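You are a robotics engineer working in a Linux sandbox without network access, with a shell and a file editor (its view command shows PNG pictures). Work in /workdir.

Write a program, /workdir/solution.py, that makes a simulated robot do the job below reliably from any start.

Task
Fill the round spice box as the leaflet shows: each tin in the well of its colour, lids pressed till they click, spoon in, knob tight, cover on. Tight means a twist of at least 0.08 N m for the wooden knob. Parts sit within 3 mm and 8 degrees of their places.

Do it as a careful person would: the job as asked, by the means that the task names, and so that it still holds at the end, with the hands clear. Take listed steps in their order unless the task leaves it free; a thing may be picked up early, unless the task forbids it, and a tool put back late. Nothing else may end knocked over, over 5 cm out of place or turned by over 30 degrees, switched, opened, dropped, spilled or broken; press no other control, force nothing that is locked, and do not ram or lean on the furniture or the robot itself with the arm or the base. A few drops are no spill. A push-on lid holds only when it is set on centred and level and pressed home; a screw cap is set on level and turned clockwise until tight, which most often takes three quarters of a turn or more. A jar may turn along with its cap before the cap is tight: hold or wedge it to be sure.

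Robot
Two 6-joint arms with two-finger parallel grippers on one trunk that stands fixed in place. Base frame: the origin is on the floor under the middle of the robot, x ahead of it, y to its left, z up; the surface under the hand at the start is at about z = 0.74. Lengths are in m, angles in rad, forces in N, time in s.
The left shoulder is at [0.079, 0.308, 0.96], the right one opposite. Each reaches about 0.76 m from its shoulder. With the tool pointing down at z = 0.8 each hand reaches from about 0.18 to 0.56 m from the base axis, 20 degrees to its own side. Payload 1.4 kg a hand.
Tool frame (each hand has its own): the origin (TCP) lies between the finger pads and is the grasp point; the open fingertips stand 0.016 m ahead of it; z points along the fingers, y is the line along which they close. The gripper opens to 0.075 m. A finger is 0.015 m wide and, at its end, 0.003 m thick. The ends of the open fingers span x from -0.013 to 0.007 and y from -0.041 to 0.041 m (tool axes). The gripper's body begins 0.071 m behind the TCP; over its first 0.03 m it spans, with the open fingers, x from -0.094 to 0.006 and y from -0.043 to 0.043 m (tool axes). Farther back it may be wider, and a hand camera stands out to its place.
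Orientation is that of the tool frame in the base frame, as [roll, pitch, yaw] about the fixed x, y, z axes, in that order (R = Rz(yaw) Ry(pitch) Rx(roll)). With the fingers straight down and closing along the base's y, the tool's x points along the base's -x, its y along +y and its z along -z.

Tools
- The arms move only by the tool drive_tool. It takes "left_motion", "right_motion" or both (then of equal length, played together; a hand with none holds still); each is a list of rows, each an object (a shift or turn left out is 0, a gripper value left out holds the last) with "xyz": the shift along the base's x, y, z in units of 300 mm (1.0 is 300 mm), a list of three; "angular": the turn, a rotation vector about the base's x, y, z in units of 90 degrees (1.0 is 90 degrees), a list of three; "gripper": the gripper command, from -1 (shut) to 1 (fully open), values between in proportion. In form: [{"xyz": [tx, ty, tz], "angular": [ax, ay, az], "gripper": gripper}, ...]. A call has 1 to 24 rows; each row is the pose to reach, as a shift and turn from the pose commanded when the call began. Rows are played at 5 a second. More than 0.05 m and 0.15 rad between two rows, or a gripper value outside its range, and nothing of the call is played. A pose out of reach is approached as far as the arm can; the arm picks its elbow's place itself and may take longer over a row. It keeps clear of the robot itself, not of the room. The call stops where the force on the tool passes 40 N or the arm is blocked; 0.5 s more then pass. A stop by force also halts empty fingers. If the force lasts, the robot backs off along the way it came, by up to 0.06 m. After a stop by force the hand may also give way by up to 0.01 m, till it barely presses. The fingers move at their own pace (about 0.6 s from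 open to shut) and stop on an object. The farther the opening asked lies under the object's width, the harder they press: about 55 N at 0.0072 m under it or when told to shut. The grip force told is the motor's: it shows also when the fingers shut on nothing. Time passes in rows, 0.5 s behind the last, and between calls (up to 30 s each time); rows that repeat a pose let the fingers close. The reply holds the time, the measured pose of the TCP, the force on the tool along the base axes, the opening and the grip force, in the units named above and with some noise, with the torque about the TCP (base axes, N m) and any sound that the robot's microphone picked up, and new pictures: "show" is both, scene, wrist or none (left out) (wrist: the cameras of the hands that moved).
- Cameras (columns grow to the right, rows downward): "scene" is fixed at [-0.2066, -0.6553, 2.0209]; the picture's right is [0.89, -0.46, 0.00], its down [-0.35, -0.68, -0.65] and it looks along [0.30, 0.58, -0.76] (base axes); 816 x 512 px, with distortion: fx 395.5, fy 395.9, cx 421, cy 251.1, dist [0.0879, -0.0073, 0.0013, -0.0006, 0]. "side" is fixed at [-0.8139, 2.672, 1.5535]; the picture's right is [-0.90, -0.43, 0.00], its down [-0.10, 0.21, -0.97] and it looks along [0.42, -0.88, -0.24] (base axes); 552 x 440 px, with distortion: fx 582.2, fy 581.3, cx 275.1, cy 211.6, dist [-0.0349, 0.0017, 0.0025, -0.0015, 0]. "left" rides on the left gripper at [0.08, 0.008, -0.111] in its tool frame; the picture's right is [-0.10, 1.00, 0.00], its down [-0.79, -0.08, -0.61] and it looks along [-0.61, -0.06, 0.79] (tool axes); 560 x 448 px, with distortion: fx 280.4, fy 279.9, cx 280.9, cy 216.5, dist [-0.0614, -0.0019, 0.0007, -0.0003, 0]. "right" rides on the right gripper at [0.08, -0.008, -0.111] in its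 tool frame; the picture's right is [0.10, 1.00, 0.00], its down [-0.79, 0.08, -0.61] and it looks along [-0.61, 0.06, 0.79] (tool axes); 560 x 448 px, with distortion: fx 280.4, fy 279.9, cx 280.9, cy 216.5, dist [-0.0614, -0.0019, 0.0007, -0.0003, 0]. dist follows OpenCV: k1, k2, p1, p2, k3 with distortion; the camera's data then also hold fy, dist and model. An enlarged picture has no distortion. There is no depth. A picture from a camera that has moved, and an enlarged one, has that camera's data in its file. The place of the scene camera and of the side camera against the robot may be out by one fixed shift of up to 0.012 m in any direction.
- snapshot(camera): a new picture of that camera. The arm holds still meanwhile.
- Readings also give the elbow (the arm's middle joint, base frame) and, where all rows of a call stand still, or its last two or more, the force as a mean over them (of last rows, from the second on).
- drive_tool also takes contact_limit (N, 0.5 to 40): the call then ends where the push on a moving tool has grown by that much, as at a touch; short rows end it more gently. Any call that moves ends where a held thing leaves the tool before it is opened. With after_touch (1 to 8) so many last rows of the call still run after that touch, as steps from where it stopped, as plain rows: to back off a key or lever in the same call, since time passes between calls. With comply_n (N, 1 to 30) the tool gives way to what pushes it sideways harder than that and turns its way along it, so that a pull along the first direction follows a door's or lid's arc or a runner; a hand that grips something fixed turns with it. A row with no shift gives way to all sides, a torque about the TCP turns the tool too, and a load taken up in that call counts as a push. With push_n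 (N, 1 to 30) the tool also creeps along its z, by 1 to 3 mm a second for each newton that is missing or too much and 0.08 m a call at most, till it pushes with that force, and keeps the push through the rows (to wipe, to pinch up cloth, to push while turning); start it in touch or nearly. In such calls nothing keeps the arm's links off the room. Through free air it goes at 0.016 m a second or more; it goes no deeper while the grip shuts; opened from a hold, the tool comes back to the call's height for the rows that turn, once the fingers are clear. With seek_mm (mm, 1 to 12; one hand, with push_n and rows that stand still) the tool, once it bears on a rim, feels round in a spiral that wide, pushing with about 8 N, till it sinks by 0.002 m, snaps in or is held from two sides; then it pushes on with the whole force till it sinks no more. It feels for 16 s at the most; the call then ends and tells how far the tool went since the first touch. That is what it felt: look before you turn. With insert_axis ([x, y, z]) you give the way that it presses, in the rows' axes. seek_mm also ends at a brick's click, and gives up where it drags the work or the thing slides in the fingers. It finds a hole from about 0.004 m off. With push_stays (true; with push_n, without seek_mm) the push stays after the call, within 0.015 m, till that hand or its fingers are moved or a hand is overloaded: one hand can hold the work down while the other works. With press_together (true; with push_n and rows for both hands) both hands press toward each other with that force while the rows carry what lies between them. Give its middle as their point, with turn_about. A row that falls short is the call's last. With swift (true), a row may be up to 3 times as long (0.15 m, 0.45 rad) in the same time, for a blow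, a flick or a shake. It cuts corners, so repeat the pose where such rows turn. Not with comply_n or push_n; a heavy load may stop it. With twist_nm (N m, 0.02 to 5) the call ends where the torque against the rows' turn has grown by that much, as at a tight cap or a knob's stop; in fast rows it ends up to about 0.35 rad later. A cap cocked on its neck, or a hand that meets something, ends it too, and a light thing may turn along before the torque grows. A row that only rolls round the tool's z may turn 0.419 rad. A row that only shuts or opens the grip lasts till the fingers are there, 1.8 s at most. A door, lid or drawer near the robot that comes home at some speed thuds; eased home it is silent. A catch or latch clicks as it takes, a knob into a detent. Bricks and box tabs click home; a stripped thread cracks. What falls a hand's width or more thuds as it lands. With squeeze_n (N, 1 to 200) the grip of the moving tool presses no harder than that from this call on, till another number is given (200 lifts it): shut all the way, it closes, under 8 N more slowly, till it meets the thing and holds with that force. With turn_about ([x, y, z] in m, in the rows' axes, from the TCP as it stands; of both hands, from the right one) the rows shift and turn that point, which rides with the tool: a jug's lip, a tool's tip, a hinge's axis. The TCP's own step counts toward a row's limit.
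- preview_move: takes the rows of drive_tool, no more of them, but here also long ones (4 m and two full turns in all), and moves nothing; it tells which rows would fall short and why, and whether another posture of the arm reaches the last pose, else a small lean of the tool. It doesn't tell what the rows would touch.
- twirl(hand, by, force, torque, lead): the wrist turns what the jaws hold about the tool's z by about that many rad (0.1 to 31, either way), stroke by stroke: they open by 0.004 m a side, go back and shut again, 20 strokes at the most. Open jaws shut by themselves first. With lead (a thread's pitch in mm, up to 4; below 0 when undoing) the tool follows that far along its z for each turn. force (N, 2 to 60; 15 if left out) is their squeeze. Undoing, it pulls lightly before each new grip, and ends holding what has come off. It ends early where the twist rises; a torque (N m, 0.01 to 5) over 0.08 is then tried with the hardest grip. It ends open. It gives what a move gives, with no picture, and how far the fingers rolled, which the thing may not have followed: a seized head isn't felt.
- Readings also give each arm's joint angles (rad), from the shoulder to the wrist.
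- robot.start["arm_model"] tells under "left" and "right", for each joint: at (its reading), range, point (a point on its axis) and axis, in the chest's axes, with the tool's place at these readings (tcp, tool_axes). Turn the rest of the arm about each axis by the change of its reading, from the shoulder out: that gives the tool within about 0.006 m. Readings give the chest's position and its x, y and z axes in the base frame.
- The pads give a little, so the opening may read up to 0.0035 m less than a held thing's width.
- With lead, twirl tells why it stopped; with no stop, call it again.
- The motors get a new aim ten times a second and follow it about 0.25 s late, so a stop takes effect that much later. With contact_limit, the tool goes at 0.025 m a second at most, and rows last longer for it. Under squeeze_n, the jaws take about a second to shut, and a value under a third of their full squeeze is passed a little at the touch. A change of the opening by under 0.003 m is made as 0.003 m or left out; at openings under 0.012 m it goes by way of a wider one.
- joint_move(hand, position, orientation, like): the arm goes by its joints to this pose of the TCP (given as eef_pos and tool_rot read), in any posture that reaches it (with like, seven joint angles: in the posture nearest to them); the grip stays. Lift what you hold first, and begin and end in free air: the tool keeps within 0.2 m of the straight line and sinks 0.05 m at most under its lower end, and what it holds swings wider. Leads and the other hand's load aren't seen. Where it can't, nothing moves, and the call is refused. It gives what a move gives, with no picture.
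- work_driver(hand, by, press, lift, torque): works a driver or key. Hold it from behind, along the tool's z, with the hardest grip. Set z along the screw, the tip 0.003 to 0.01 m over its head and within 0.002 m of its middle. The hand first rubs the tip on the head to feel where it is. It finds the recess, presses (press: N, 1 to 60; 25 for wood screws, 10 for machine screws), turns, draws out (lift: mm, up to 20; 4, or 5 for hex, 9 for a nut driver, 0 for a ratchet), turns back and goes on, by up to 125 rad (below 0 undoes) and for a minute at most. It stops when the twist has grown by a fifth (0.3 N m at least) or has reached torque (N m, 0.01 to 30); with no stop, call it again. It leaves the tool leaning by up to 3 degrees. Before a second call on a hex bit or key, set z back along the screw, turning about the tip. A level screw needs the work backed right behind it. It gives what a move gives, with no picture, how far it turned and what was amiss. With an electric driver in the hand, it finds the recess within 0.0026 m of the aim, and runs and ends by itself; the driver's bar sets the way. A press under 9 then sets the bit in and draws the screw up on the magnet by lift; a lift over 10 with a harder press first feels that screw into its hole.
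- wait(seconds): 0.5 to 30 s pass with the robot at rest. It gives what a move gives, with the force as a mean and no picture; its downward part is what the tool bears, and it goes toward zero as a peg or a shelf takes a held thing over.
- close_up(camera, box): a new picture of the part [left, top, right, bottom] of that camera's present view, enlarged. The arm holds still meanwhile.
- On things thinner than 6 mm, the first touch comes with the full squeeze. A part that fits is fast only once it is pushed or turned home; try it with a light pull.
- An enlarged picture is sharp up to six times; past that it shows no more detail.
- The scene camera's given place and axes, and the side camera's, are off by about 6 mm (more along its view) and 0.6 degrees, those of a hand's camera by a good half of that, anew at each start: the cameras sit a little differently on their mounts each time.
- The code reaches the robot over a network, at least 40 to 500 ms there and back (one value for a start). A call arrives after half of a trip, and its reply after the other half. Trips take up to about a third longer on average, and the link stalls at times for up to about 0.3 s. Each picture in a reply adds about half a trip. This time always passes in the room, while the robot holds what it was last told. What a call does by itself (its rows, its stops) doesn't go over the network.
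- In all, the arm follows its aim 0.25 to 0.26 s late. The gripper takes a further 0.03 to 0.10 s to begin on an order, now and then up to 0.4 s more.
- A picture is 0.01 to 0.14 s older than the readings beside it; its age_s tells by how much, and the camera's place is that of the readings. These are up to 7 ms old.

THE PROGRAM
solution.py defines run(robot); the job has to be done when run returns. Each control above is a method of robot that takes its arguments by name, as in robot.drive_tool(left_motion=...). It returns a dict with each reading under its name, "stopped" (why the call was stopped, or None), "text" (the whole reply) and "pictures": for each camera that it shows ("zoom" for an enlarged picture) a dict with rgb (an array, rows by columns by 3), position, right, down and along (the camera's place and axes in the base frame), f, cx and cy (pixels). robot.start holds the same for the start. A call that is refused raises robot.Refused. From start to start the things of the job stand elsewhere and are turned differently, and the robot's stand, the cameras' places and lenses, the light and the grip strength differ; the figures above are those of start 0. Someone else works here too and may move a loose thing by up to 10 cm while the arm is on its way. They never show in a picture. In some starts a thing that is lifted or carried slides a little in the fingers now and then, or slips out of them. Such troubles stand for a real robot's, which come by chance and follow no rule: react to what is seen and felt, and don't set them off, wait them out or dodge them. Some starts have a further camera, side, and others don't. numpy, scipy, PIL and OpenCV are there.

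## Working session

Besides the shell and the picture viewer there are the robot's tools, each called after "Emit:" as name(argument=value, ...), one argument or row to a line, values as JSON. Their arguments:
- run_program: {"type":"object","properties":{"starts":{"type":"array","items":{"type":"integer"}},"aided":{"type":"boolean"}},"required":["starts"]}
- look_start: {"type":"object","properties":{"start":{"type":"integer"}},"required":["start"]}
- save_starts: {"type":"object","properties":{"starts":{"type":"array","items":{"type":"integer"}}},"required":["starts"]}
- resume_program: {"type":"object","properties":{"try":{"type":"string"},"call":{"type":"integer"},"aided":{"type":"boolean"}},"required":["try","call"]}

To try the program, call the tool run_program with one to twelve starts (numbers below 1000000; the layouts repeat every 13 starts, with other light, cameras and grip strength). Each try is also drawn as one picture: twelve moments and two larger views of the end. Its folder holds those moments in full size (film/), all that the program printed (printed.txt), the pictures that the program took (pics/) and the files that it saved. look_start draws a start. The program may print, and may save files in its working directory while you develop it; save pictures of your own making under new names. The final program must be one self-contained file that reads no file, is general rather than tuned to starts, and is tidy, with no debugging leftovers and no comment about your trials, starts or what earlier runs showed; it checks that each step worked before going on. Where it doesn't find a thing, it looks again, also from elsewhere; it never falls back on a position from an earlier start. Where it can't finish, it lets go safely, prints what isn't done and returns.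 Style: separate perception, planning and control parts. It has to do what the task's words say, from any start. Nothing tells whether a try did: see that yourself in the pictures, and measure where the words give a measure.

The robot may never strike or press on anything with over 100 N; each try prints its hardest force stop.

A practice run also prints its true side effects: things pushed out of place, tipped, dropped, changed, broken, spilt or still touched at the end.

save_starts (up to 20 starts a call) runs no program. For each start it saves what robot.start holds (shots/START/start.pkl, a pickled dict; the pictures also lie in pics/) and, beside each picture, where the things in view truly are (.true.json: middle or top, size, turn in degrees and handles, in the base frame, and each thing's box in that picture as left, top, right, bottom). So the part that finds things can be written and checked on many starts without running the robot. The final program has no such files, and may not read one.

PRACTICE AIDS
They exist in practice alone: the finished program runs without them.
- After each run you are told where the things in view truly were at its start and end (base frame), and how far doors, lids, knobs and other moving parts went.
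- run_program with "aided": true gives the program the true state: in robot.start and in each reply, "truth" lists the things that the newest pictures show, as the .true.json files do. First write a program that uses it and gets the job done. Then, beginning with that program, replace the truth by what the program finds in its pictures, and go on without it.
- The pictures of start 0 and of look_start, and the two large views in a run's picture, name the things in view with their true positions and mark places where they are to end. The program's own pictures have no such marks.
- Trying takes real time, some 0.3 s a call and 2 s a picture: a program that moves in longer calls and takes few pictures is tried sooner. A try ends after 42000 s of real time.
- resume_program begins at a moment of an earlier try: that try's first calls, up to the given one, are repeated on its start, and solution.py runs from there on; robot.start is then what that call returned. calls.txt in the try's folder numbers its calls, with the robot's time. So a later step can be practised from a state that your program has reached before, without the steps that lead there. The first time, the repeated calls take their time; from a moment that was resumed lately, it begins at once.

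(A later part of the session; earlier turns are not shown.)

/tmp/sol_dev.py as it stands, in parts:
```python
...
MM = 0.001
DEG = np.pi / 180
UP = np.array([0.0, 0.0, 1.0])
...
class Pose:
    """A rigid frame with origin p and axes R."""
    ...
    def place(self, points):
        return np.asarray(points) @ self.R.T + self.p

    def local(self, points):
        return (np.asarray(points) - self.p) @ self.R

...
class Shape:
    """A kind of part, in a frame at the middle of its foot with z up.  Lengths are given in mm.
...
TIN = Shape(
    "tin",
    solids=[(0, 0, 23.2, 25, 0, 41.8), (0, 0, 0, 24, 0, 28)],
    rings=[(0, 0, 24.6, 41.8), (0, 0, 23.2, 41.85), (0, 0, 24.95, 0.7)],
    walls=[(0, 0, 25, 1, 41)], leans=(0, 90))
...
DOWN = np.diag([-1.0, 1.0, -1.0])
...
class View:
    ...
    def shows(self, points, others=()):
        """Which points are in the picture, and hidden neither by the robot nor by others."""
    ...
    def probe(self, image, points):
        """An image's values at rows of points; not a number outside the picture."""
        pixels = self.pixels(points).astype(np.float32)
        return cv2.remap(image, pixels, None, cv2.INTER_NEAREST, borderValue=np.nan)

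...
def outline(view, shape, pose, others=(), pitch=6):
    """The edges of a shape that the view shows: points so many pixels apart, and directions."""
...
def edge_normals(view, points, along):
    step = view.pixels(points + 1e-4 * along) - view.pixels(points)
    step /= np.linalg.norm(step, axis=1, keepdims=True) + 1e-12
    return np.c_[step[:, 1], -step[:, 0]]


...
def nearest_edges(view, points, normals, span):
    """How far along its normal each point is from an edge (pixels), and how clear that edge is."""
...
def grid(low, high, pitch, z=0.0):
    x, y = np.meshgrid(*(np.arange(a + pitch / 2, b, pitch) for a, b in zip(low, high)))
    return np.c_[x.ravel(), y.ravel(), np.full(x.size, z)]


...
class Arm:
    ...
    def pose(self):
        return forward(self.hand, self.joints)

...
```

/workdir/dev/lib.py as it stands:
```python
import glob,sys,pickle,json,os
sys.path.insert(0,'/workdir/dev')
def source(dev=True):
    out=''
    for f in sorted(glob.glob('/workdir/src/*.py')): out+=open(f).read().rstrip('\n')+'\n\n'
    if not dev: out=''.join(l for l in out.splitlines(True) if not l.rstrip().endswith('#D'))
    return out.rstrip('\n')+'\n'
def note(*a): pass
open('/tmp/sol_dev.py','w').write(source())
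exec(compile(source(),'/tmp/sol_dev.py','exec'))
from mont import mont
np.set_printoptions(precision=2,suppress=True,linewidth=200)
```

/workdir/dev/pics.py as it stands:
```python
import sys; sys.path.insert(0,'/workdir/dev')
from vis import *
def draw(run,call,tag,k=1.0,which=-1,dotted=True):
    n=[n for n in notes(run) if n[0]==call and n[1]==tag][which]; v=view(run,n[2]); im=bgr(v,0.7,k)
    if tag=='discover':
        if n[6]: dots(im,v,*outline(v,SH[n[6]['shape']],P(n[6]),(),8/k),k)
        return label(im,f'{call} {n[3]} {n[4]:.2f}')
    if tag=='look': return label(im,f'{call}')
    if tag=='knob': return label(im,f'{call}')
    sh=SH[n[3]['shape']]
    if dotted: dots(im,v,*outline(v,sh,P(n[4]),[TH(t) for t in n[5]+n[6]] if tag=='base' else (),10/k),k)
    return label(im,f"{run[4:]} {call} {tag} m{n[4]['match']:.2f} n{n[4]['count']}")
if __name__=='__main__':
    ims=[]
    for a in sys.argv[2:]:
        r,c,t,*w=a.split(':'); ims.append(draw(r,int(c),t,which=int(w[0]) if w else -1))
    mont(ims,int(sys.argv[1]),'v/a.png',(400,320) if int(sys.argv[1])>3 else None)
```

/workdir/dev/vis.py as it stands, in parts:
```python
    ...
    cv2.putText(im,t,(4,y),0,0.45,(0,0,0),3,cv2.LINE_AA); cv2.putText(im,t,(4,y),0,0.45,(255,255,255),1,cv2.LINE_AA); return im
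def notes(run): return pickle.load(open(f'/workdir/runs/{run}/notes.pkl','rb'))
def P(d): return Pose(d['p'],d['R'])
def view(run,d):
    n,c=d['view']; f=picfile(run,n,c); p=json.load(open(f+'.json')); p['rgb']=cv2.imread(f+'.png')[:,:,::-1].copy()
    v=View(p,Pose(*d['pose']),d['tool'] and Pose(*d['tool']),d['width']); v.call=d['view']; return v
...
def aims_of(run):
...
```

Emit:
run_program(
  starts=[2,4,3,5,19,10],
)

```text
start 2: the program ran to its end; ended at 909 s after 467 calls; force stops 0; side effects: none; picture: runs/031_start2/film.png
truly, at the start (base frame, m): round spice box middle [0.531, -0.094, 0.755], turned -113.0 degrees; turmeric tin middle [0.558, 0.317, 0.765], turned -90.0 degrees; chili tin middle [0.473, 0.249, 0.765], turned 98.0 degrees; salt tin middle [0.601, 0.397, 0.761], turned -24.0 degrees; mint tin middle [0.558, 0.153, 0.765], turned -90.0 degrees; cumin tin middle [0.434, 0.463, 0.761], turned 145.0 degrees; mustard tin middle [0.558, 0.235, 0.765], turned -90.0 degrees; coriander tin middle [0.638, 0.177, 0.765], turned 22.0 degrees; spice spoon middle [0.539, -0.48, 0.777], turned -90.0 degrees; glazed box cover middle [0.579, -0.345, 0.779], turned -90.0 degrees; clear lid middle [0.387, 0.335, 0.755], turned -67.0 degrees; clear lid middle [0.352, -0.124, 0.751], turned -84.0 degrees; clear lid middle [0.351, -0.015, 0.751], turned 26.0 degrees; clear lid middle [0.331, 0.199, 0.753], turned -167.0 degrees; clear lid middle [0.482, 0.158, 0.755], turned 109.0 degrees; clear lid middle [0.364, -0.337, 0.759], turned 130.0 degrees
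truly, at the end (base frame, m): round spice box middle [0.531, -0.094, 0.755], turned -113.0 degrees; turmeric tin middle [0.531, -0.094, 0.767], turned -135.0 degrees; chili tin middle [0.508, -0.147, 0.767], turned 79.0 degrees; salt tin middle [0.566, -0.14, 0.767], turned -52.0 degrees; mint tin middle [0.589, -0.087, 0.767], turned -126.0 degrees; cumin tin middle [0.553, -0.041, 0.767], turned 52.0 degrees; mustard tin middle [0.496, -0.048, 0.767], turned -123.0 degrees; coriander tin middle [0.473, -0.101, 0.767], turned 138.0 degrees; glazed box cover middle [0.579, -0.345, 0.779], turned -90.0 degrees; clear lid middle [0.387, 0.335, 0.755], turned -67.0 degrees; clear lid middle [0.352, -0.124, 0.751], turned -84.0 degrees; clear lid middle [0.351, -0.015, 0.751], turned 26.0 degrees; clear lid middle [0.331, 0.199, 0.753], turned -167.0 degrees; clear lid middle [0.482, 0.157, 0.755], turned 108.0 degrees; clear lid middle [0.364, -0.337, 0.759], turned 130.0 degrees; clear lid middle [0.376, -0.518, 0.757], turned -113.0 degrees
Trouble: TEST drop of turmeric row 7 call 93.
Trouble: TEST drop of mint row 8 call 198.
Trouble: the salt is not where it was.
Trouble: TEST drop of salt row 6 call 242.
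Trouble: TEST drop of cumin row 5 call 296.
Trouble: TEST drop of chili row 8 call 330.
Trouble: TEST drop of mustard row 6 call 368.
Trouble: TEST drop of coriander row 4 call 400.
[]
calls 467 real s 1234 cpu 332

start 4: the program ran to its end; ended at 2351 s after 947 calls; force stops 0; side effects: none; picture: runs/031_start4/film.png
truly, at the start (base frame, m): round spice box middle [0.435, 0.022, 0.755], turned -87.0 degrees; turmeric tin middle [0.455, 0.409, 0.765], turned -87.0 degrees; chili tin middle [0.447, 0.248, 0.765], turned 167.0 degrees; salt tin middle [0.373, 0.335, 0.765], turned -103.0 degrees; mint tin middle [0.551, 0.265, 0.765], turned -96.0 degrees; cumin tin middle [0.537, 0.331, 0.765], turned -87.0 degrees; mustard tin middle [0.459, 0.327, 0.765], turned -87.0 degrees; coriander tin middle [0.407, 0.56, 0.761], turned 117.0 degrees; spice spoon middle [0.432, -0.364, 0.777], turned -91.0 degrees; glazed box cover middle [0.474, -0.229, 0.779], turned -91.0 degrees; clear lid middle [0.63, 0.46, 0.751], turned 1.0 degrees; clear lid middle [0.271, -0.015, 0.751], turned 24.0 degrees; clear lid middle [0.543, 0.4, 0.755], turned -73.0 degrees; clear lid middle [0.232, 0.323, 0.753], turned 29.0 degrees; clear lid middle [0.281, 0.094, 0.751], turned 75.0 degrees; clear lid middle [0.265, -0.16, 0.759], turned 179.0 degrees
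truly, at the end (base frame, m): round spice box middle [0.435, 0.022, 0.755], turned -87.0 degrees; turmeric tin middle [0.435, 0.023, 0.767], turned -173.0 degrees; chili tin middle [0.379, 0.135, 0.765], turned 72.0 degrees; salt tin middle [0.488, -0.005, 0.767], turned 39.0 degrees; mint tin middle [0.484, 0.053, 0.767], turned -91.0 degrees; cumin tin middle [0.432, 0.08, 0.767], turned -151.0 degrees; mustard tin middle [0.383, 0.049, 0.767], turned -82.0 degrees; coriander tin middle [0.386, -0.009, 0.767], turned -45.0 degrees; spice spoon middle [0.432, -0.364, 0.777], turned -91.0 degrees; glazed box cover middle [0.474, -0.229, 0.779], turned -91.0 degrees; clear lid middle [0.63, 0.46, 0.751], turned 1.0 degrees; clear lid middle [0.271, -0.015, 0.751], turned 24.0 degrees; clear lid middle [0.543, 0.4, 0.755], turned -73.0 degrees; clear lid middle [0.232, 0.323, 0.753], turned 29.0 degrees; clear lid middle [0.281, 0.094, 0.751], turned 75.0 degrees; clear lid middle [0.265, -0.16, 0.759], turned 179.0 degrees
Trouble: TEST drop of turmeric row 5 call 88.
Trouble: TEST drop of mint row 7 call 120.
Trouble: TEST drop of salt row 8 call 159.
Trouble: no salt is to be seen.
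Trouble: no salt is to be seen.
Trouble: no salt is to be seen.
Trouble: TEST drop of cumin row 6 call 667.
Trouble: the chili is not where it was.
Trouble: TEST drop of chili row 7 call 719.
Trouble: no room for the left hand with the chili.
Trouble: the left arm stopped: out of reach.
Trouble: TEST drop of mustard row 8 call 821.
Trouble: TEST drop of coriander row 8 call 857.
Trouble: no room for the left hand with the salt.
Trouble: the left arm stopped: out of reach.
Trouble: the left arm stopped: out of reach.
Trouble: the left arm stopped: out of reach.
Trouble: the left arm stopped: out of reach.
['the tin of well 6']
calls 947 real s 3145 cpu 1354

start 3: the program ran to its end; ended at 733 s after 395 calls; force stops 0; side effects: none; picture: runs/031_start3/film.png
truly, at the start (base frame, m): round spice box middle [0.448, -0.088, 0.755], turned -97.0 degrees; turmeric tin middle [0.458, 0.267, 0.765], turned -90.0 degrees; chili tin middle [0.649, 0.243, 0.761], turned 134.0 degrees; salt tin middle [0.522, 0.27, 0.765], turned -177.0 degrees; mint tin middle [0.382, 0.377, 0.761], turned 137.0 degrees; cumin tin middle [0.536, 0.185, 0.765], turned -90.0 degrees; mustard tin middle [0.458, 0.185, 0.765], turned -90.0 degrees; coriander tin middle [0.554, 0.109, 0.765], turned 9.0 degrees; spice spoon middle [0.443, -0.528, 0.777], turned -89.0 degrees; glazed box cover middle [0.481, -0.393, 0.779], turned -89.0 degrees; clear lid middle [0.382, 0.226, 0.755], turned -86.0 degrees; clear lid middle [0.229, 0.284, 0.751], turned -87.0 degrees; clear lid middle [0.511, 0.408, 0.751], turned -138.0 degrees; clear lid middle [0.258, -0.086, 0.751], turned -25.0 degrees; clear lid middle [0.257, 0.015, 0.751], turned -176.0 degrees; clear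 lid middle [0.259, -0.323, 0.759], turned -33.0 degrees
truly, at the end (base frame, m): round spice box middle [0.448, -0.088, 0.755], turned -97.0 degrees; turmeric tin middle [0.449, -0.088, 0.767], turned -134.0 degrees; chili tin middle [0.441, -0.147, 0.767], turned 110.0 degrees; salt tin middle [0.495, -0.124, 0.767], turned 170.0 degrees; mint tin middle [0.501, -0.066, 0.767], turned 102.0 degrees; cumin tin middle [0.455, -0.03, 0.767], turned 87.0 degrees; mustard tin middle [0.402, -0.053, 0.767], turned -77.0 degrees; coriander tin middle [0.395, -0.111, 0.767], turned -40.0 degrees; spice spoon middle [0.443, -0.528, 0.777], turned -89.0 degrees; glazed box cover middle [0.481, -0.393, 0.779], turned -89.0 degrees; clear lid middle [0.382, 0.226, 0.755], turned -86.0 degrees; clear lid middle [0.511, 0.408, 0.751], turned -138.0 degrees; clear lid middle [0.258, -0.086, 0.751], turned -25.0 degrees; clear lid middle [0.257, 0.015, 0.751], turned -176.0 degrees; clear lid middle [0.259, -0.323, 0.759], turned -33.0 degrees; wooden knob middle [0.34, -0.612, 0.755], turned 122.0 degrees
Trouble: TEST drop of turmeric row 4 call 118.
Trouble: TEST drop of mint row 7 call 152.
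Trouble: TEST drop of salt row 6 call 186.
Trouble: TEST drop of cumin row 7 call 227.
Trouble: TEST drop of chili row 8 call 279.
Trouble: TEST drop of mustard row 5 call 314.
Trouble: TEST drop of coriander row 6 call 349.
[]
calls 395 real s 969 cpu 192

start 5: the program ran to its end; ended at 2763 s after 1140 calls; force stops 0; side effects: none; picture: runs/031_start5/film.png
truly, at the start (base frame, m): round spice box middle [0.465, 0.037, 0.755], turned -113.0 degrees; turmeric tin middle [0.455, 0.4, 0.765], turned -88.0 degrees; chili tin middle [0.377, 0.396, 0.765], turned -88.0 degrees; salt tin middle [0.498, 0.509, 0.761], turned 126.0 degrees; mint tin middle [0.386, 0.225, 0.765], turned -2.0 degrees; cumin tin middle [0.537, 0.321, 0.765], turned -88.0 degrees; mustard tin middle [0.459, 0.318, 0.765], turned -88.0 degrees; coriander tin middle [0.235, 0.182, 0.761], turned -67.0 degrees; spice spoon middle [0.429, -0.36, 0.777], turned -86.0 degrees; glazed box cover middle [0.46, -0.223, 0.779], turned -86.0 degrees; clear lid middle [0.588, 0.474, 0.753], turned 11.0 degrees; clear lid middle [0.412, 0.565, 0.751], turned -142.0 degrees; clear lid middle [0.3, 0.529, 0.751], turned 143.0 degrees; clear lid middle [0.303, 0.311, 0.755], turned -88.0 degrees; clear lid middle [0.473, 0.237, 0.755], turned -34.0 degrees; clear lid middle [0.261, 0.053, 0.751], turned -148.0 degrees
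truly, at the end (base frame, m): round spice box middle [0.466, 0.038, 0.755], turned -112.0 degrees; turmeric tin middle [0.466, 0.037, 0.767], turned 88.0 degrees; chili tin middle [0.444, -0.016, 0.767], turned 156.0 degrees; salt tin middle [0.501, -0.009, 0.767], turned 23.0 degrees; mint tin middle [0.524, 0.046, 0.767], turned -29.0 degrees; cumin tin middle [0.487, 0.091, 0.767], turned -112.0 degrees; mustard tin middle [0.43, 0.083, 0.767], turned -94.0 degrees; coriander tin middle [0.407, 0.03, 0.767], turned -76.0 degrees; spice spoon middle [0.429, -0.36, 0.777], turned -86.0 degrees; glazed box cover middle [0.46, -0.223, 0.779], turned -86.0 degrees; clear lid middle [0.588, 0.474, 0.753], turned 12.0 degrees; clear lid middle [0.3, 0.529, 0.751], turned 143.0 degrees; clear lid middle [0.303, 0.31, 0.755], turned -87.0 degrees; clear lid middle [0.49, 0.166, 0.756], turned -74.0 degrees; clear lid middle [0.261, 0.053, 0.751], turned -148.0 degrees; clear lid middle [0.381, -0.494, 0.751], turned 99.0 degrees
Trouble: TEST drop of turmeric row 7 call 87.
Trouble: no room for the left hand with the turmeric.
Trouble: no room for the right hand with the turmeric.
Trouble: no room for the left hand with the turmeric.
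Trouble: TEST drop of salt row 8 call 170.
Trouble: TEST drop of cumin row 7 call 214.
Trouble: TEST drop of chili row 8 call 250.
Trouble: no chili is to be seen.
Trouble: the fingers did not close on the chili.
Trouble: the fingers did not close on the chili.
Trouble: the mustard is not where it was.
Trouble: no mustard is to be seen.
Trouble: no mustard is to be seen.
Trouble: no mustard is to be seen.
Trouble: no room for the left hand with the turmeric.
Trouble: no room for the left hand with the turmeric.
Trouble: no room for the left hand with the turmeric.
Trouble: TEST drop of mustard row 7 call 1104.
[]
calls 1140 real s 3659 cpu 1596

start 19: the program ran to its end; ended at 909 s after 424 calls; force stops 0; side effects: none; picture: runs/031_start19/film.png
truly, at the start (base frame, m): round spice box middle [0.449, -0.032, 0.755], turned -87.0 degrees; turmeric tin middle [0.458, 0.317, 0.765], turned -90.0 degrees; chili tin middle [0.224, 0.165, 0.761], turned -82.0 degrees; salt tin middle [0.555, 0.271, 0.765], turned -140.0 degrees; mint tin middle [0.252, -0.099, 0.761], turned -31.0 degrees; cumin tin middle [0.558, 0.475, 0.761], turned -137.0 degrees; mustard tin middle [0.458, 0.235, 0.765], turned -90.0 degrees; coriander tin middle [0.536, 0.153, 0.765], turned -90.0 degrees; spice spoon middle [0.424, -0.494, 0.777], turned -87.0 degrees; glazed box cover middle [0.456, -0.357, 0.779], turned -87.0 degrees; clear lid middle [0.38, 0.235, 0.755], turned -90.0 degrees; clear lid middle [0.345, 0.156, 0.755], turned -169.0 degrees; clear lid middle [0.411, 0.388, 0.753], turned 110.0 degrees; clear lid middle [0.302, 0.235, 0.755], turned -90.0 degrees; clear lid middle [0.294, 0.048, 0.751], turned 45.0 degrees; clear lid middle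 [0.289, -0.412, 0.759], turned 0.0 degrees
truly, at the end (base frame, m): round spice box middle [0.449, -0.032, 0.755], turned -87.0 degrees; turmeric tin middle [0.448, -0.032, 0.767], turned 100.0 degrees; chili tin middle [0.451, -0.09, 0.767], turned -103.0 degrees; salt tin middle [0.5, -0.059, 0.767], turned 175.0 degrees; mint tin middle [0.497, -0.001, 0.767], turned -46.0 degrees; cumin tin middle [0.446, 0.026, 0.767], turned 133.0 degrees; mustard tin middle [0.397, -0.006, 0.767], turned -74.0 degrees; coriander tin middle [0.4, -0.064, 0.767], turned -133.0 degrees; spice spoon middle [0.424, -0.494, 0.777], turned -87.0 degrees; glazed box cover middle [0.456, -0.357, 0.779], turned -87.0 degrees; clear lid middle [0.381, 0.235, 0.755], turned -90.0 degrees; clear lid middle [0.346, 0.156, 0.755], turned -169.0 degrees; clear lid middle [0.411, 0.388, 0.753], turned 110.0 degrees; clear lid middle [0.303, 0.235, 0.755], turned -90.0 degrees; clear lid middle [0.294, 0.048, 0.751], turned 45.0 degrees; clear lid middle [0.289, -0.412, 0.759], turned 0.0 degrees
Trouble: TEST drop of turmeric row 7 call 94.
Trouble: the fingers did not close on the turmeric.
Trouble: TEST drop of mint row 7 call 195.
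Trouble: TEST drop of salt row 5 call 232.
Trouble: TEST drop of cumin row 7 call 267.
Trouble: TEST drop of chili row 7 call 309.
Trouble: TEST drop of mustard row 7 call 350.
Trouble: TEST drop of coriander row 4 call 390.
[]
calls 424 real s 1159 cpu 226

start 10: the program ran to its end; ended at 723 s after 390 calls; force stops 0; side effects: none; picture: runs/031_start10/film.png
truly, at the start (base frame, m): round spice box middle [0.419, -0.042, 0.755], turned -84.0 degrees; turmeric tin middle [0.408, 0.317, 0.765], turned -90.0 degrees; chili tin middle [0.583, 0.482, 0.761], turned 131.0 degrees; salt tin middle [0.683, 0.271, 0.761], turned -70.0 degrees; mint tin middle [0.222, -0.125, 0.761], turned 143.0 degrees; cumin tin middle [0.325, 0.305, 0.765], turned 123.0 degrees; mustard tin middle [0.408, 0.235, 0.765], turned -90.0 degrees; coriander tin middle [0.479, 0.162, 0.765], turned -18.0 degrees; spice spoon middle [0.372, -0.497, 0.777], turned -92.0 degrees; glazed box cover middle [0.418, -0.364, 0.779], turned -92.0 degrees; clear lid middle [0.455, 0.459, 0.751], turned -72.0 degrees; clear lid middle [0.317, 0.47, 0.751], turned 28.0 degrees; clear lid middle [0.336, 0.165, 0.755], turned 120.0 degrees; clear lid middle [0.208, -0.002, 0.751], turned -77.0 degrees; clear lid middle [0.253, 0.188, 0.755], turned -76.0 degrees; clear lid middle [0.191, -0.218, 0.751], turned 74.0 degrees
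truly, at the end (base frame, m): round spice box middle [0.418, -0.043, 0.755], turned -84.0 degrees; turmeric tin middle [0.418, -0.043, 0.767], turned -11.0 degrees; chili tin middle [0.424, -0.1, 0.767], turned 12.0 degrees; salt tin middle [0.471, -0.067, 0.767], turned -105.0 degrees; mint tin middle [0.464, -0.009, 0.767], turned 120.0 degrees; cumin tin middle [0.411, 0.015, 0.767], turned 67.0 degrees; mustard tin middle [0.364, -0.019, 0.767], turned -75.0 degrees; coriander tin middle [0.371, -0.077, 0.767], turned 178.0 degrees; spice spoon middle [0.372, -0.497, 0.777], turned -92.0 degrees; glazed box cover middle [0.418, -0.364, 0.779], turned -92.0 degrees; clear lid middle [0.455, 0.459, 0.751], turned -72.0 degrees; clear lid middle [0.317, 0.47, 0.751], turned 28.0 degrees; clear lid middle [0.336, 0.165, 0.755], turned 120.0 degrees; clear lid middle [0.208, -0.002, 0.751], turned -77.0 degrees; clear lid middle [0.253, 0.188, 0.755], turned -76.0 degrees; clear lid middle [0.191, -0.218, 0.751], turned 74.0 degrees
Trouble: TEST drop of turmeric row 8 call 107.
Trouble: TEST drop of mint row 6 call 156.
Trouble: TEST drop of salt row 8 call 200.
Trouble: TEST drop of cumin row 7 call 234.
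Trouble: TEST drop of chili row 5 call 269.
Trouble: TEST drop of mustard row 6 call 310.
Trouble: TEST drop of coriander row 6 call 353.
[]
calls 390 real s 963 cpu 200
```

```bash
cd /workdir; python dev/log.py 031_start4 719 947 plan,inspect,trouble,gripped,stopped | grep -v -i "mustard\|coriander" | cut -c1-210|head -32; echo;  python dev/log.py 031_start5 87 1140 plan,inspect,trouble,gripped | grep -i "turmeric\|mustard\|chili" | cut -c1-150 | head -50
```

```text
719 trouble TEST drop of chili row 7 call 719
803 plan chili [174.3 392.1 770.5] left 60 [365.1 228.3 747.4]
808 inspect chili m 0.76 n 206 d [ 36.8   4.4 -16.8] lean [ -3.6 -80.3]
808 trouble no room for the left hand with the chili
810 plan chili [211.2 396.5 753.7] left -100 [389.4 228.3 767.6]
811 stopped left None
811 trouble the left arm stopped: out of reach
818 gripped left w 49.3 pinch at [ 0.2  0.1 32.8] q [ 2. 39. 98. 28.  0.  2.]
838 gripped left w 49.0 pinch at [ 1.5  1.2 35. ] q [-10.  41.  93.  30.  -0.  -0.]
854 gripped left w 49.0 pinch at [ 0.2  0.5 33. ] q [34. 51. 77. 45. -1.  4.]
870 gripped left w 49.0 pinch at [ 0.7  0.9 34.9] q [25. 54. 71. 48. -1.  5.]
884 plan salt [533.5 203.7 767.8] left 105 [466.  211.5 766.7]
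888 inspect salt m 0.86 n 113 d [-0.5  0.7 -1.6] lean [-44.5  75.4]
890 gripped left w 48.6 pinch at [29.3 19.3  1.2] q [ -7.  52.  78.  30.  -3. -38.]
896 plan salt [465.1 211.  767.6] left 70 [480.4 222.  745.7]
898 inspect salt m 0.92 n 207 d [34.  20.3  2. ] lean [ 45.7 -76.6]
898 trouble no room for the left hand with the salt
900 plan salt [499.1 231.3 769.5] left -38 [484.1 218.6 745.4]
902 inspect salt m 0.71 n 180 d [-0.5 -3.7 -4.5] lean [ 45.8 -76.5]
904 gripped left w 48.3 pinch at [-27.2 -17.4   1.3] q [-19.  31. 140. -39. -28. -48.]
911 plan salt [488.2 222.9 747.7] left 22 None
913 inspect salt m 0.67 n 183 d [ 1.5  1.5 -5.3] lean [ 0.2 -0.6]
915 gripped left w 48.6 pinch at [ 1.2  0.1 32.7] q [-10.  37. 103.  18.   1.   3.]
928 plan chili [211.2 396.5 753.7] left -110 [366.8 237.  767.6]
930 stopped left None
930 trouble the left arm stopped: out of reach
933 plan chili [211.2 396.5 753.7] left -90 [389.6 247.3 767.6]
934 stopped left None
934 trouble the left arm stopped: out of reach
937 plan chili [211.2 396.5 753.7] left -100 [389.6 247.3 767.6]
938 stopped left None
938 trouble the left arm stopped: out of reach

87 trouble TEST drop of turmeric row 7 call 87
109 plan turmeric [471.4 292.3 763.8] left 92 [342.5 323.9 769.2]
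112 inspect turmeric m 0.83 n 115 d [ 2.5 -1.   1.8] lean [59.7 67.6]
122 plan turmeric [342.5 323.4 765.3] left 70 [360.3 325.7 747.3]
124 inspect turmeric m 0.84 n 225 d [39.2  3.6  6. ] lean [  0.5 -89.5]
124 trouble no room for the left hand with the turmeric
126 plan turmeric [381.8 326.9 771.3] right 69 [361.7 320.9 747.1]
132 inspect turmeric m 0.91 n 130 d [-36.2   2.   -0.1] lean [-1.2 90. ]
132 trouble no room for the right hand with the turmeric
134 plan turmeric [345.6 329.  771.2] left 70 [360.3 325.7 747.3]
139 inspect turmeric m 0.91 n 213 d [38.1  3.4 -1.3] lean [ -0.2 -89.5]
139 trouble no room for the left hand with the turmeric
242 plan chili [359.4 407.1 741.5] left 8 None
245 inspect chili m 0.79 n 192 d [-0.2  0.3  0.9] lean [1.  1.2]
250 trouble TEST drop of chili row 8 call 250
436 trouble no chili is to be seen
449 plan chili [144.4 347.6 770. ] left 61 [368.2 230.1 746.7]
454 inspect chili m 0.65 n 155 d [-3.6  9.4  5.3] lean [-2.6 83.9]
458 trouble the fingers did not close on the chili
460 plan chili [140.8 357.  775.2] left 54 [371.  233.4 743.5]
462 inspect chili m 0.82 n 135 d [-1.2  3.8  0.8] lean [-0.4 85.3]
469 trouble the fingers did not close on the chili
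471 plan mustard [443.9 327.7 743. ] left 15 None
473 inspect mustard m 0.53 n 206 d [-7.8 -1.  15.5] lean [-0.3 -6.7]
480 trouble the mustard is not where it was
646 trouble no mustard is to be seen
818 trouble no mustard is to be seen
974 trouble no mustard is to be seen
993 plan turmeric [344.  331.2 768.9] left 71 [368.3 230.1 746.6]
996 inspect turmeric m 0.86 n 223 d [40.   1.   1.2] lean [ -0.5 -90.5]
996 trouble no room for the left hand with the turmeric
998 plan turmeric [384.  332.1 770. ] left -50 [304.1 240.4 747.5]
1000 inspect turmeric m 0.87 n 137 d [-40.2  -1.6  -2.1] lean [-0.5 90.4]
1001 trouble no room for the left hand with the turmeric
1003 plan turmeric [343.8 330.5 767.9] left 70 [368.4 230.2 746.4]
1005 inspect turmeric m 0.89 n 224 d [40.4 -0.1  2.6] lean [ -1.2 -89.7]
1005 trouble no room for the left hand with the turmeric
1007 plan turmeric [384.2 330.4 770.5] left -44 [304.  240.6 747.2]
1009 inspect turmeric m 0.73 n 171 d [ 3.7 -9.3 -2.8] lean [-14.9 -87.6]
1018 plan turmeric [298.3 247.7 748.3] left 8 None
1020 inspect turmeric m 0.70 n 184 d [ 1.5 -3.9 -4.7] lean [-0.  -0.5]
1039 plan chili [444.1 325.1 784.9] left 0 None
1042 inspect chili m 0.88 n 196 d [-9.9  0.4  0.6] lean [0.7 0.7]
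1096 plan mustard [440.3 328.5 736.5] left 8 None
1099 inspect mustard m 0.79 n 191 d [2.8 0.4 5. ] lean [0.8 0.7]
1104 trouble TEST drop of mustard row 7 call 1104
1119 plan mustard [455.9 278.7 742.1] left 8 None
1122 inspect mustard m 0.82 n 188 d [-1.1  2.3 -0.7] lean [0.5 0.4]
```

```bash
cd /workdir && A=031_start4; B=031_start5; python dev/log.py $A 159 890 discover | awk '$5>500 && $5<570 || $4~/\[5[0-6]/ || $5~/\[5[0-6]/' | grep -E " (1[6-9]|2[0-2])[0-9]\." | head -12;  python dev/log.py 031_start19 94 190 plan,inspect,trouble,gripped | cut -c1-120| head; python dev/pics.py 4 $A:808:inspect $A:888:inspect $A:898:inspect $A:902:inspect $B:112:inspect $B:124:inspect $B:132:inspect $B:1009:inspect $B:454:inspect $B:462:inspect $B:473:inspect $A:913:inspect; python - <<'E'
import sys; sys.path.insert(0,'/workdir/dev')
from vis import *
for n in notes('031_start4'):
    if n[1]=='stopped': print(n[4][:300]); print(aims_of('031_start4')[n[0]][2][::3]/DEG); break
E
```

```text
727 discover tin 0.66 [527.4 204.5 768. ] None
739 discover tin 0.82 [531.3 200.8 768. ] tin
94 trouble TEST drop of turmeric row 7 call 94
124 plan turmeric [512.8 195.7 767.1] right -51 [447.2 143.  747.6]
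130 inspect turmeric m 0.77 n 78 d [ 25.1 -19.9   2.2] lean [-57.3 -62.9]
133 inspect turmeric m 0.83 n 89 d [-18.1  23.7   4.9] lean [66.4 61.8]
136 inspect turmeric m 0.88 n 98 d [-3.2  5.  -0.9] lean [65.8 63.5]
142 gripped right w 40.4 pinch at [ 30.1 -19.   11.2] q [ 37.  74.  54.   3. -46. -96.]
143 trouble the fingers did not close on the turmeric
145 plan turmeric [516.6 204.5 773.2] right -63 [ 291.2 -316.8  748. ]
147 inspect turmeric m 0.82 n 121 d [18.6 19.4 -0. ] lean [64.7 64. ]
153 gripped right w 49.3 pinch at [ 25.  -20.4   2.5] q [ 41.  78.  43.  10. -31. -92.]
time_s: 2004.5
left_eef_pos: [0.1683, 0.3925, 0.888]
left_tool_rot: [-2.922, -0.4, 3.133]
left_contact_force: [1.6, -0.9, 2.9]
left_moment: [0.0, 0.15, 0.02]
left_gripper_width: 0.0659
left_gripper_force: 0.1
left_joint angles: [-0.543, 0.175, 0.0, 2.192, 1.227, 1.583, -0.504]
left_elbow: [0.1161, 0
[[ 11.16  20.3  119.34  70.23 -21.03  -1.89]
 [ 12.45  15.73 118.01  75.36 -19.57   0.17]
 [ 22.75   9.07 122.7   72.59  -8.59  16.61]
 [ 31.53   7.14 123.67  75.14  -0.17  29.67]
 [ 31.53  12.25 127.67  65.77  -0.17  29.67]
 [ 31.53  23.28 132.81  49.35  -0.17  29.67]]
```

View /workdir/v/a.png

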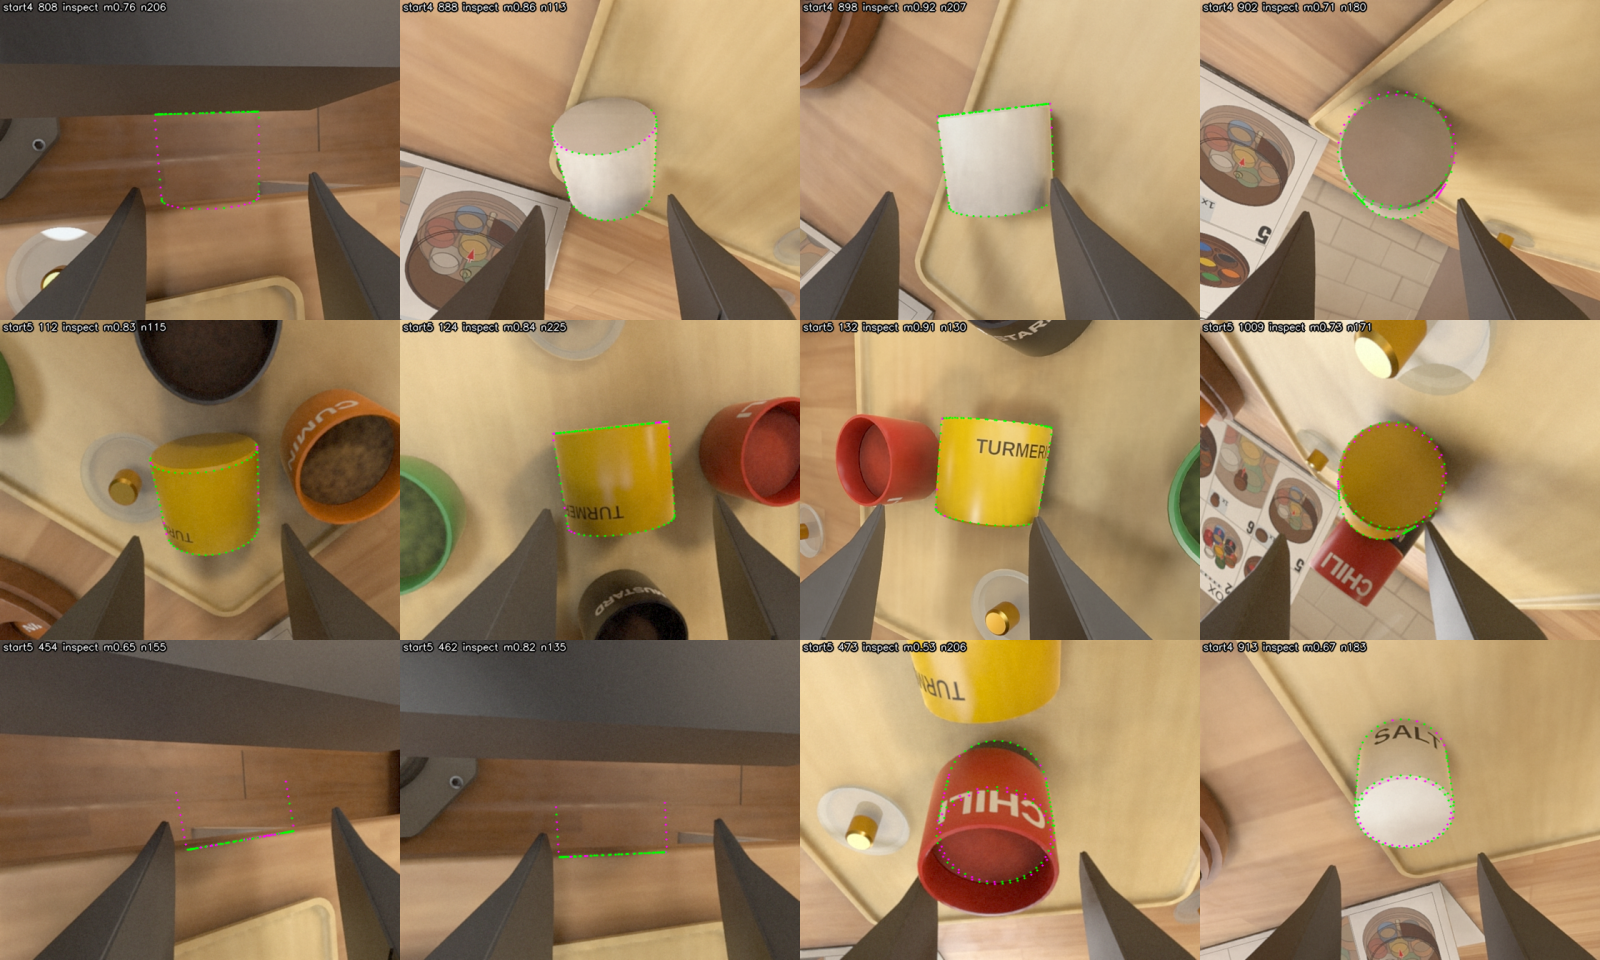

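```bash
cd /workdir && cat > dev/openend.py <<'E'
import sys; sys.path.insert(0,'/workdir/dev')
from vis import *
def meas(v,pose,z=28,others=()):
    eye=pose.local(v.pose.p)-0.021*UP
    if eye[2]<0: pose=pose@Pose(TIN.height*UP,DOWN)
    S=Shape('f',[(0,0,21.5,25,40,41.8)],[(0,0,23.1,z)])
    pts,al=outline(v,S,pose,others,3)
    if len(pts)<6: return np.nan,np.nan,abs(eye[2])/np.linalg.norm(eye)
    o,c=nearest_edges(v,pts,edge_normals(v,pts,al),3)
    g=grid((-.02,-.02),(.02,.02),0.7*MM,TIN.height); g=pose.place(g[np.hypot(*g[:,:2].T)<0.02]); g=g[v.shows(g)]
    s=np.sqrt(v.probe(np.hypot(*v.slopes),g[None])[0])/v.grain
    return np.mean(c),np.percentile(s,95),abs(eye[2])/np.linalg.norm(eye),np.median(o)
if __name__=='__main__':
    for run,call,tag in [('030_start2',291,'discover'),('030_start2',297,'inspect'),('030_start2',312,'inspect'),('030_start2',394,'discover')]+[('031_start4',c,'inspect') for c in (888,902,913)]+[('031_start5',c,'inspect') for c in (112,1009,1020)]:
        n=[n for n in notes(run) if n[0]==call and n[1]==tag][0]; print(run,call,np.array(meas(view(run,n[2]),P(n[6 if tag=='discover' else 4]))))
    R={}
    for run in sorted(os.listdir('/workdir/runs')):
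        if not '025'<run<'030' or not os.path.exists(f'/workdir/runs/{run}/notes.pkl'): continue
        for n in notes(run):
            if n[1]=='inspect' and n[3]['shape']=='tin' and n[4]['match']>0.62: R.setdefault(n[3]['name'],[]).append(meas(view(run,n[2]),P(n[4])))
            if n[1]=='discover' and n[6] and n[6]['shape']=='tin': m=meas(view(run,n[2]),P(n[6])); len(m)>3 and R.setdefault('far',[]).append(m)
    for k,r in R.items(): print(k,len(r),*np.percentile(r,(0,3,10,50),axis=0).T)
E
python dev/openend.py
```

```text
030_start2 291 [ 0.43  2.49  0.27 -0.15]
030_start2 297 [ 0.5   2.9   0.97 -0.09]
030_start2 312 [0.52 2.59 0.75 0.5 ]
030_start2 394 [ 0.67 19.02  0.67 -0.05]
031_start4 888 [0.28 2.71 0.57 0.24]
031_start4 902 [ 0.25  1.68  0.97 -0.66]
031_start4 913 [ 0.38  2.03  0.76 -0.57]
031_start5 112 [0.43 4.4  0.41 0.59]
031_start5 1009 [0.55 2.82 0.96 0.35]
031_start5 1020 [ 0.48  2.57  0.85 -0.25]
far 344 [0.26 0.35 0.4  0.55] [ 4.3   4.99  6.05 11.93] [0.15 0.41 0.46 0.68] [-1.38 -1.05 -0.84 -0.34]
turmeric 31 [0.58 0.64 0.74 0.85] [4.54 5.03 5.52 7.04] [0.13 0.13 0.62 0.78] [-0.24  0.34  0.67  1.38]
mint 35 [0.54 0.55 0.57 0.66] [5.5  5.76 6.12 8.47] [0.52 0.56 0.65 0.73] [-0.42 -0.03  0.06  0.78]
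salt 35 [0.52 0.56 0.59 0.71] [ 7.56  7.64  8.67 11.47] [0.51 0.53 0.56 0.68] [-0.15 -0.1  -0.    0.72]
cumin 35 [0.37 0.42 0.55 0.67] [ 6.71  7.59  8.59 10.54] [0.22 0.23 0.47 0.78] [-0.8  -0.58 -0.28  0.66]
chili 34 [0.53 0.54 0.58 0.66] [4.75 5.05 5.37 8.03] [0.38 0.47 0.57 0.68] [-0.35 -0.18  0.25  0.78]
mustard 30 [0.71 0.73 0.74 0.78] [ 7.    7.29  7.45 10.05] [0.73 0.75 0.78 0.81] [-0.51 -0.48 -0.35 -0.06]
coriander 32 [0.28 0.38 0.43 0.56] [ 6.41  7.62  9.21 12.11] [0.33 0.41 0.56 0.67] [-1.99 -1.87 -1.74  0.1 ]
```

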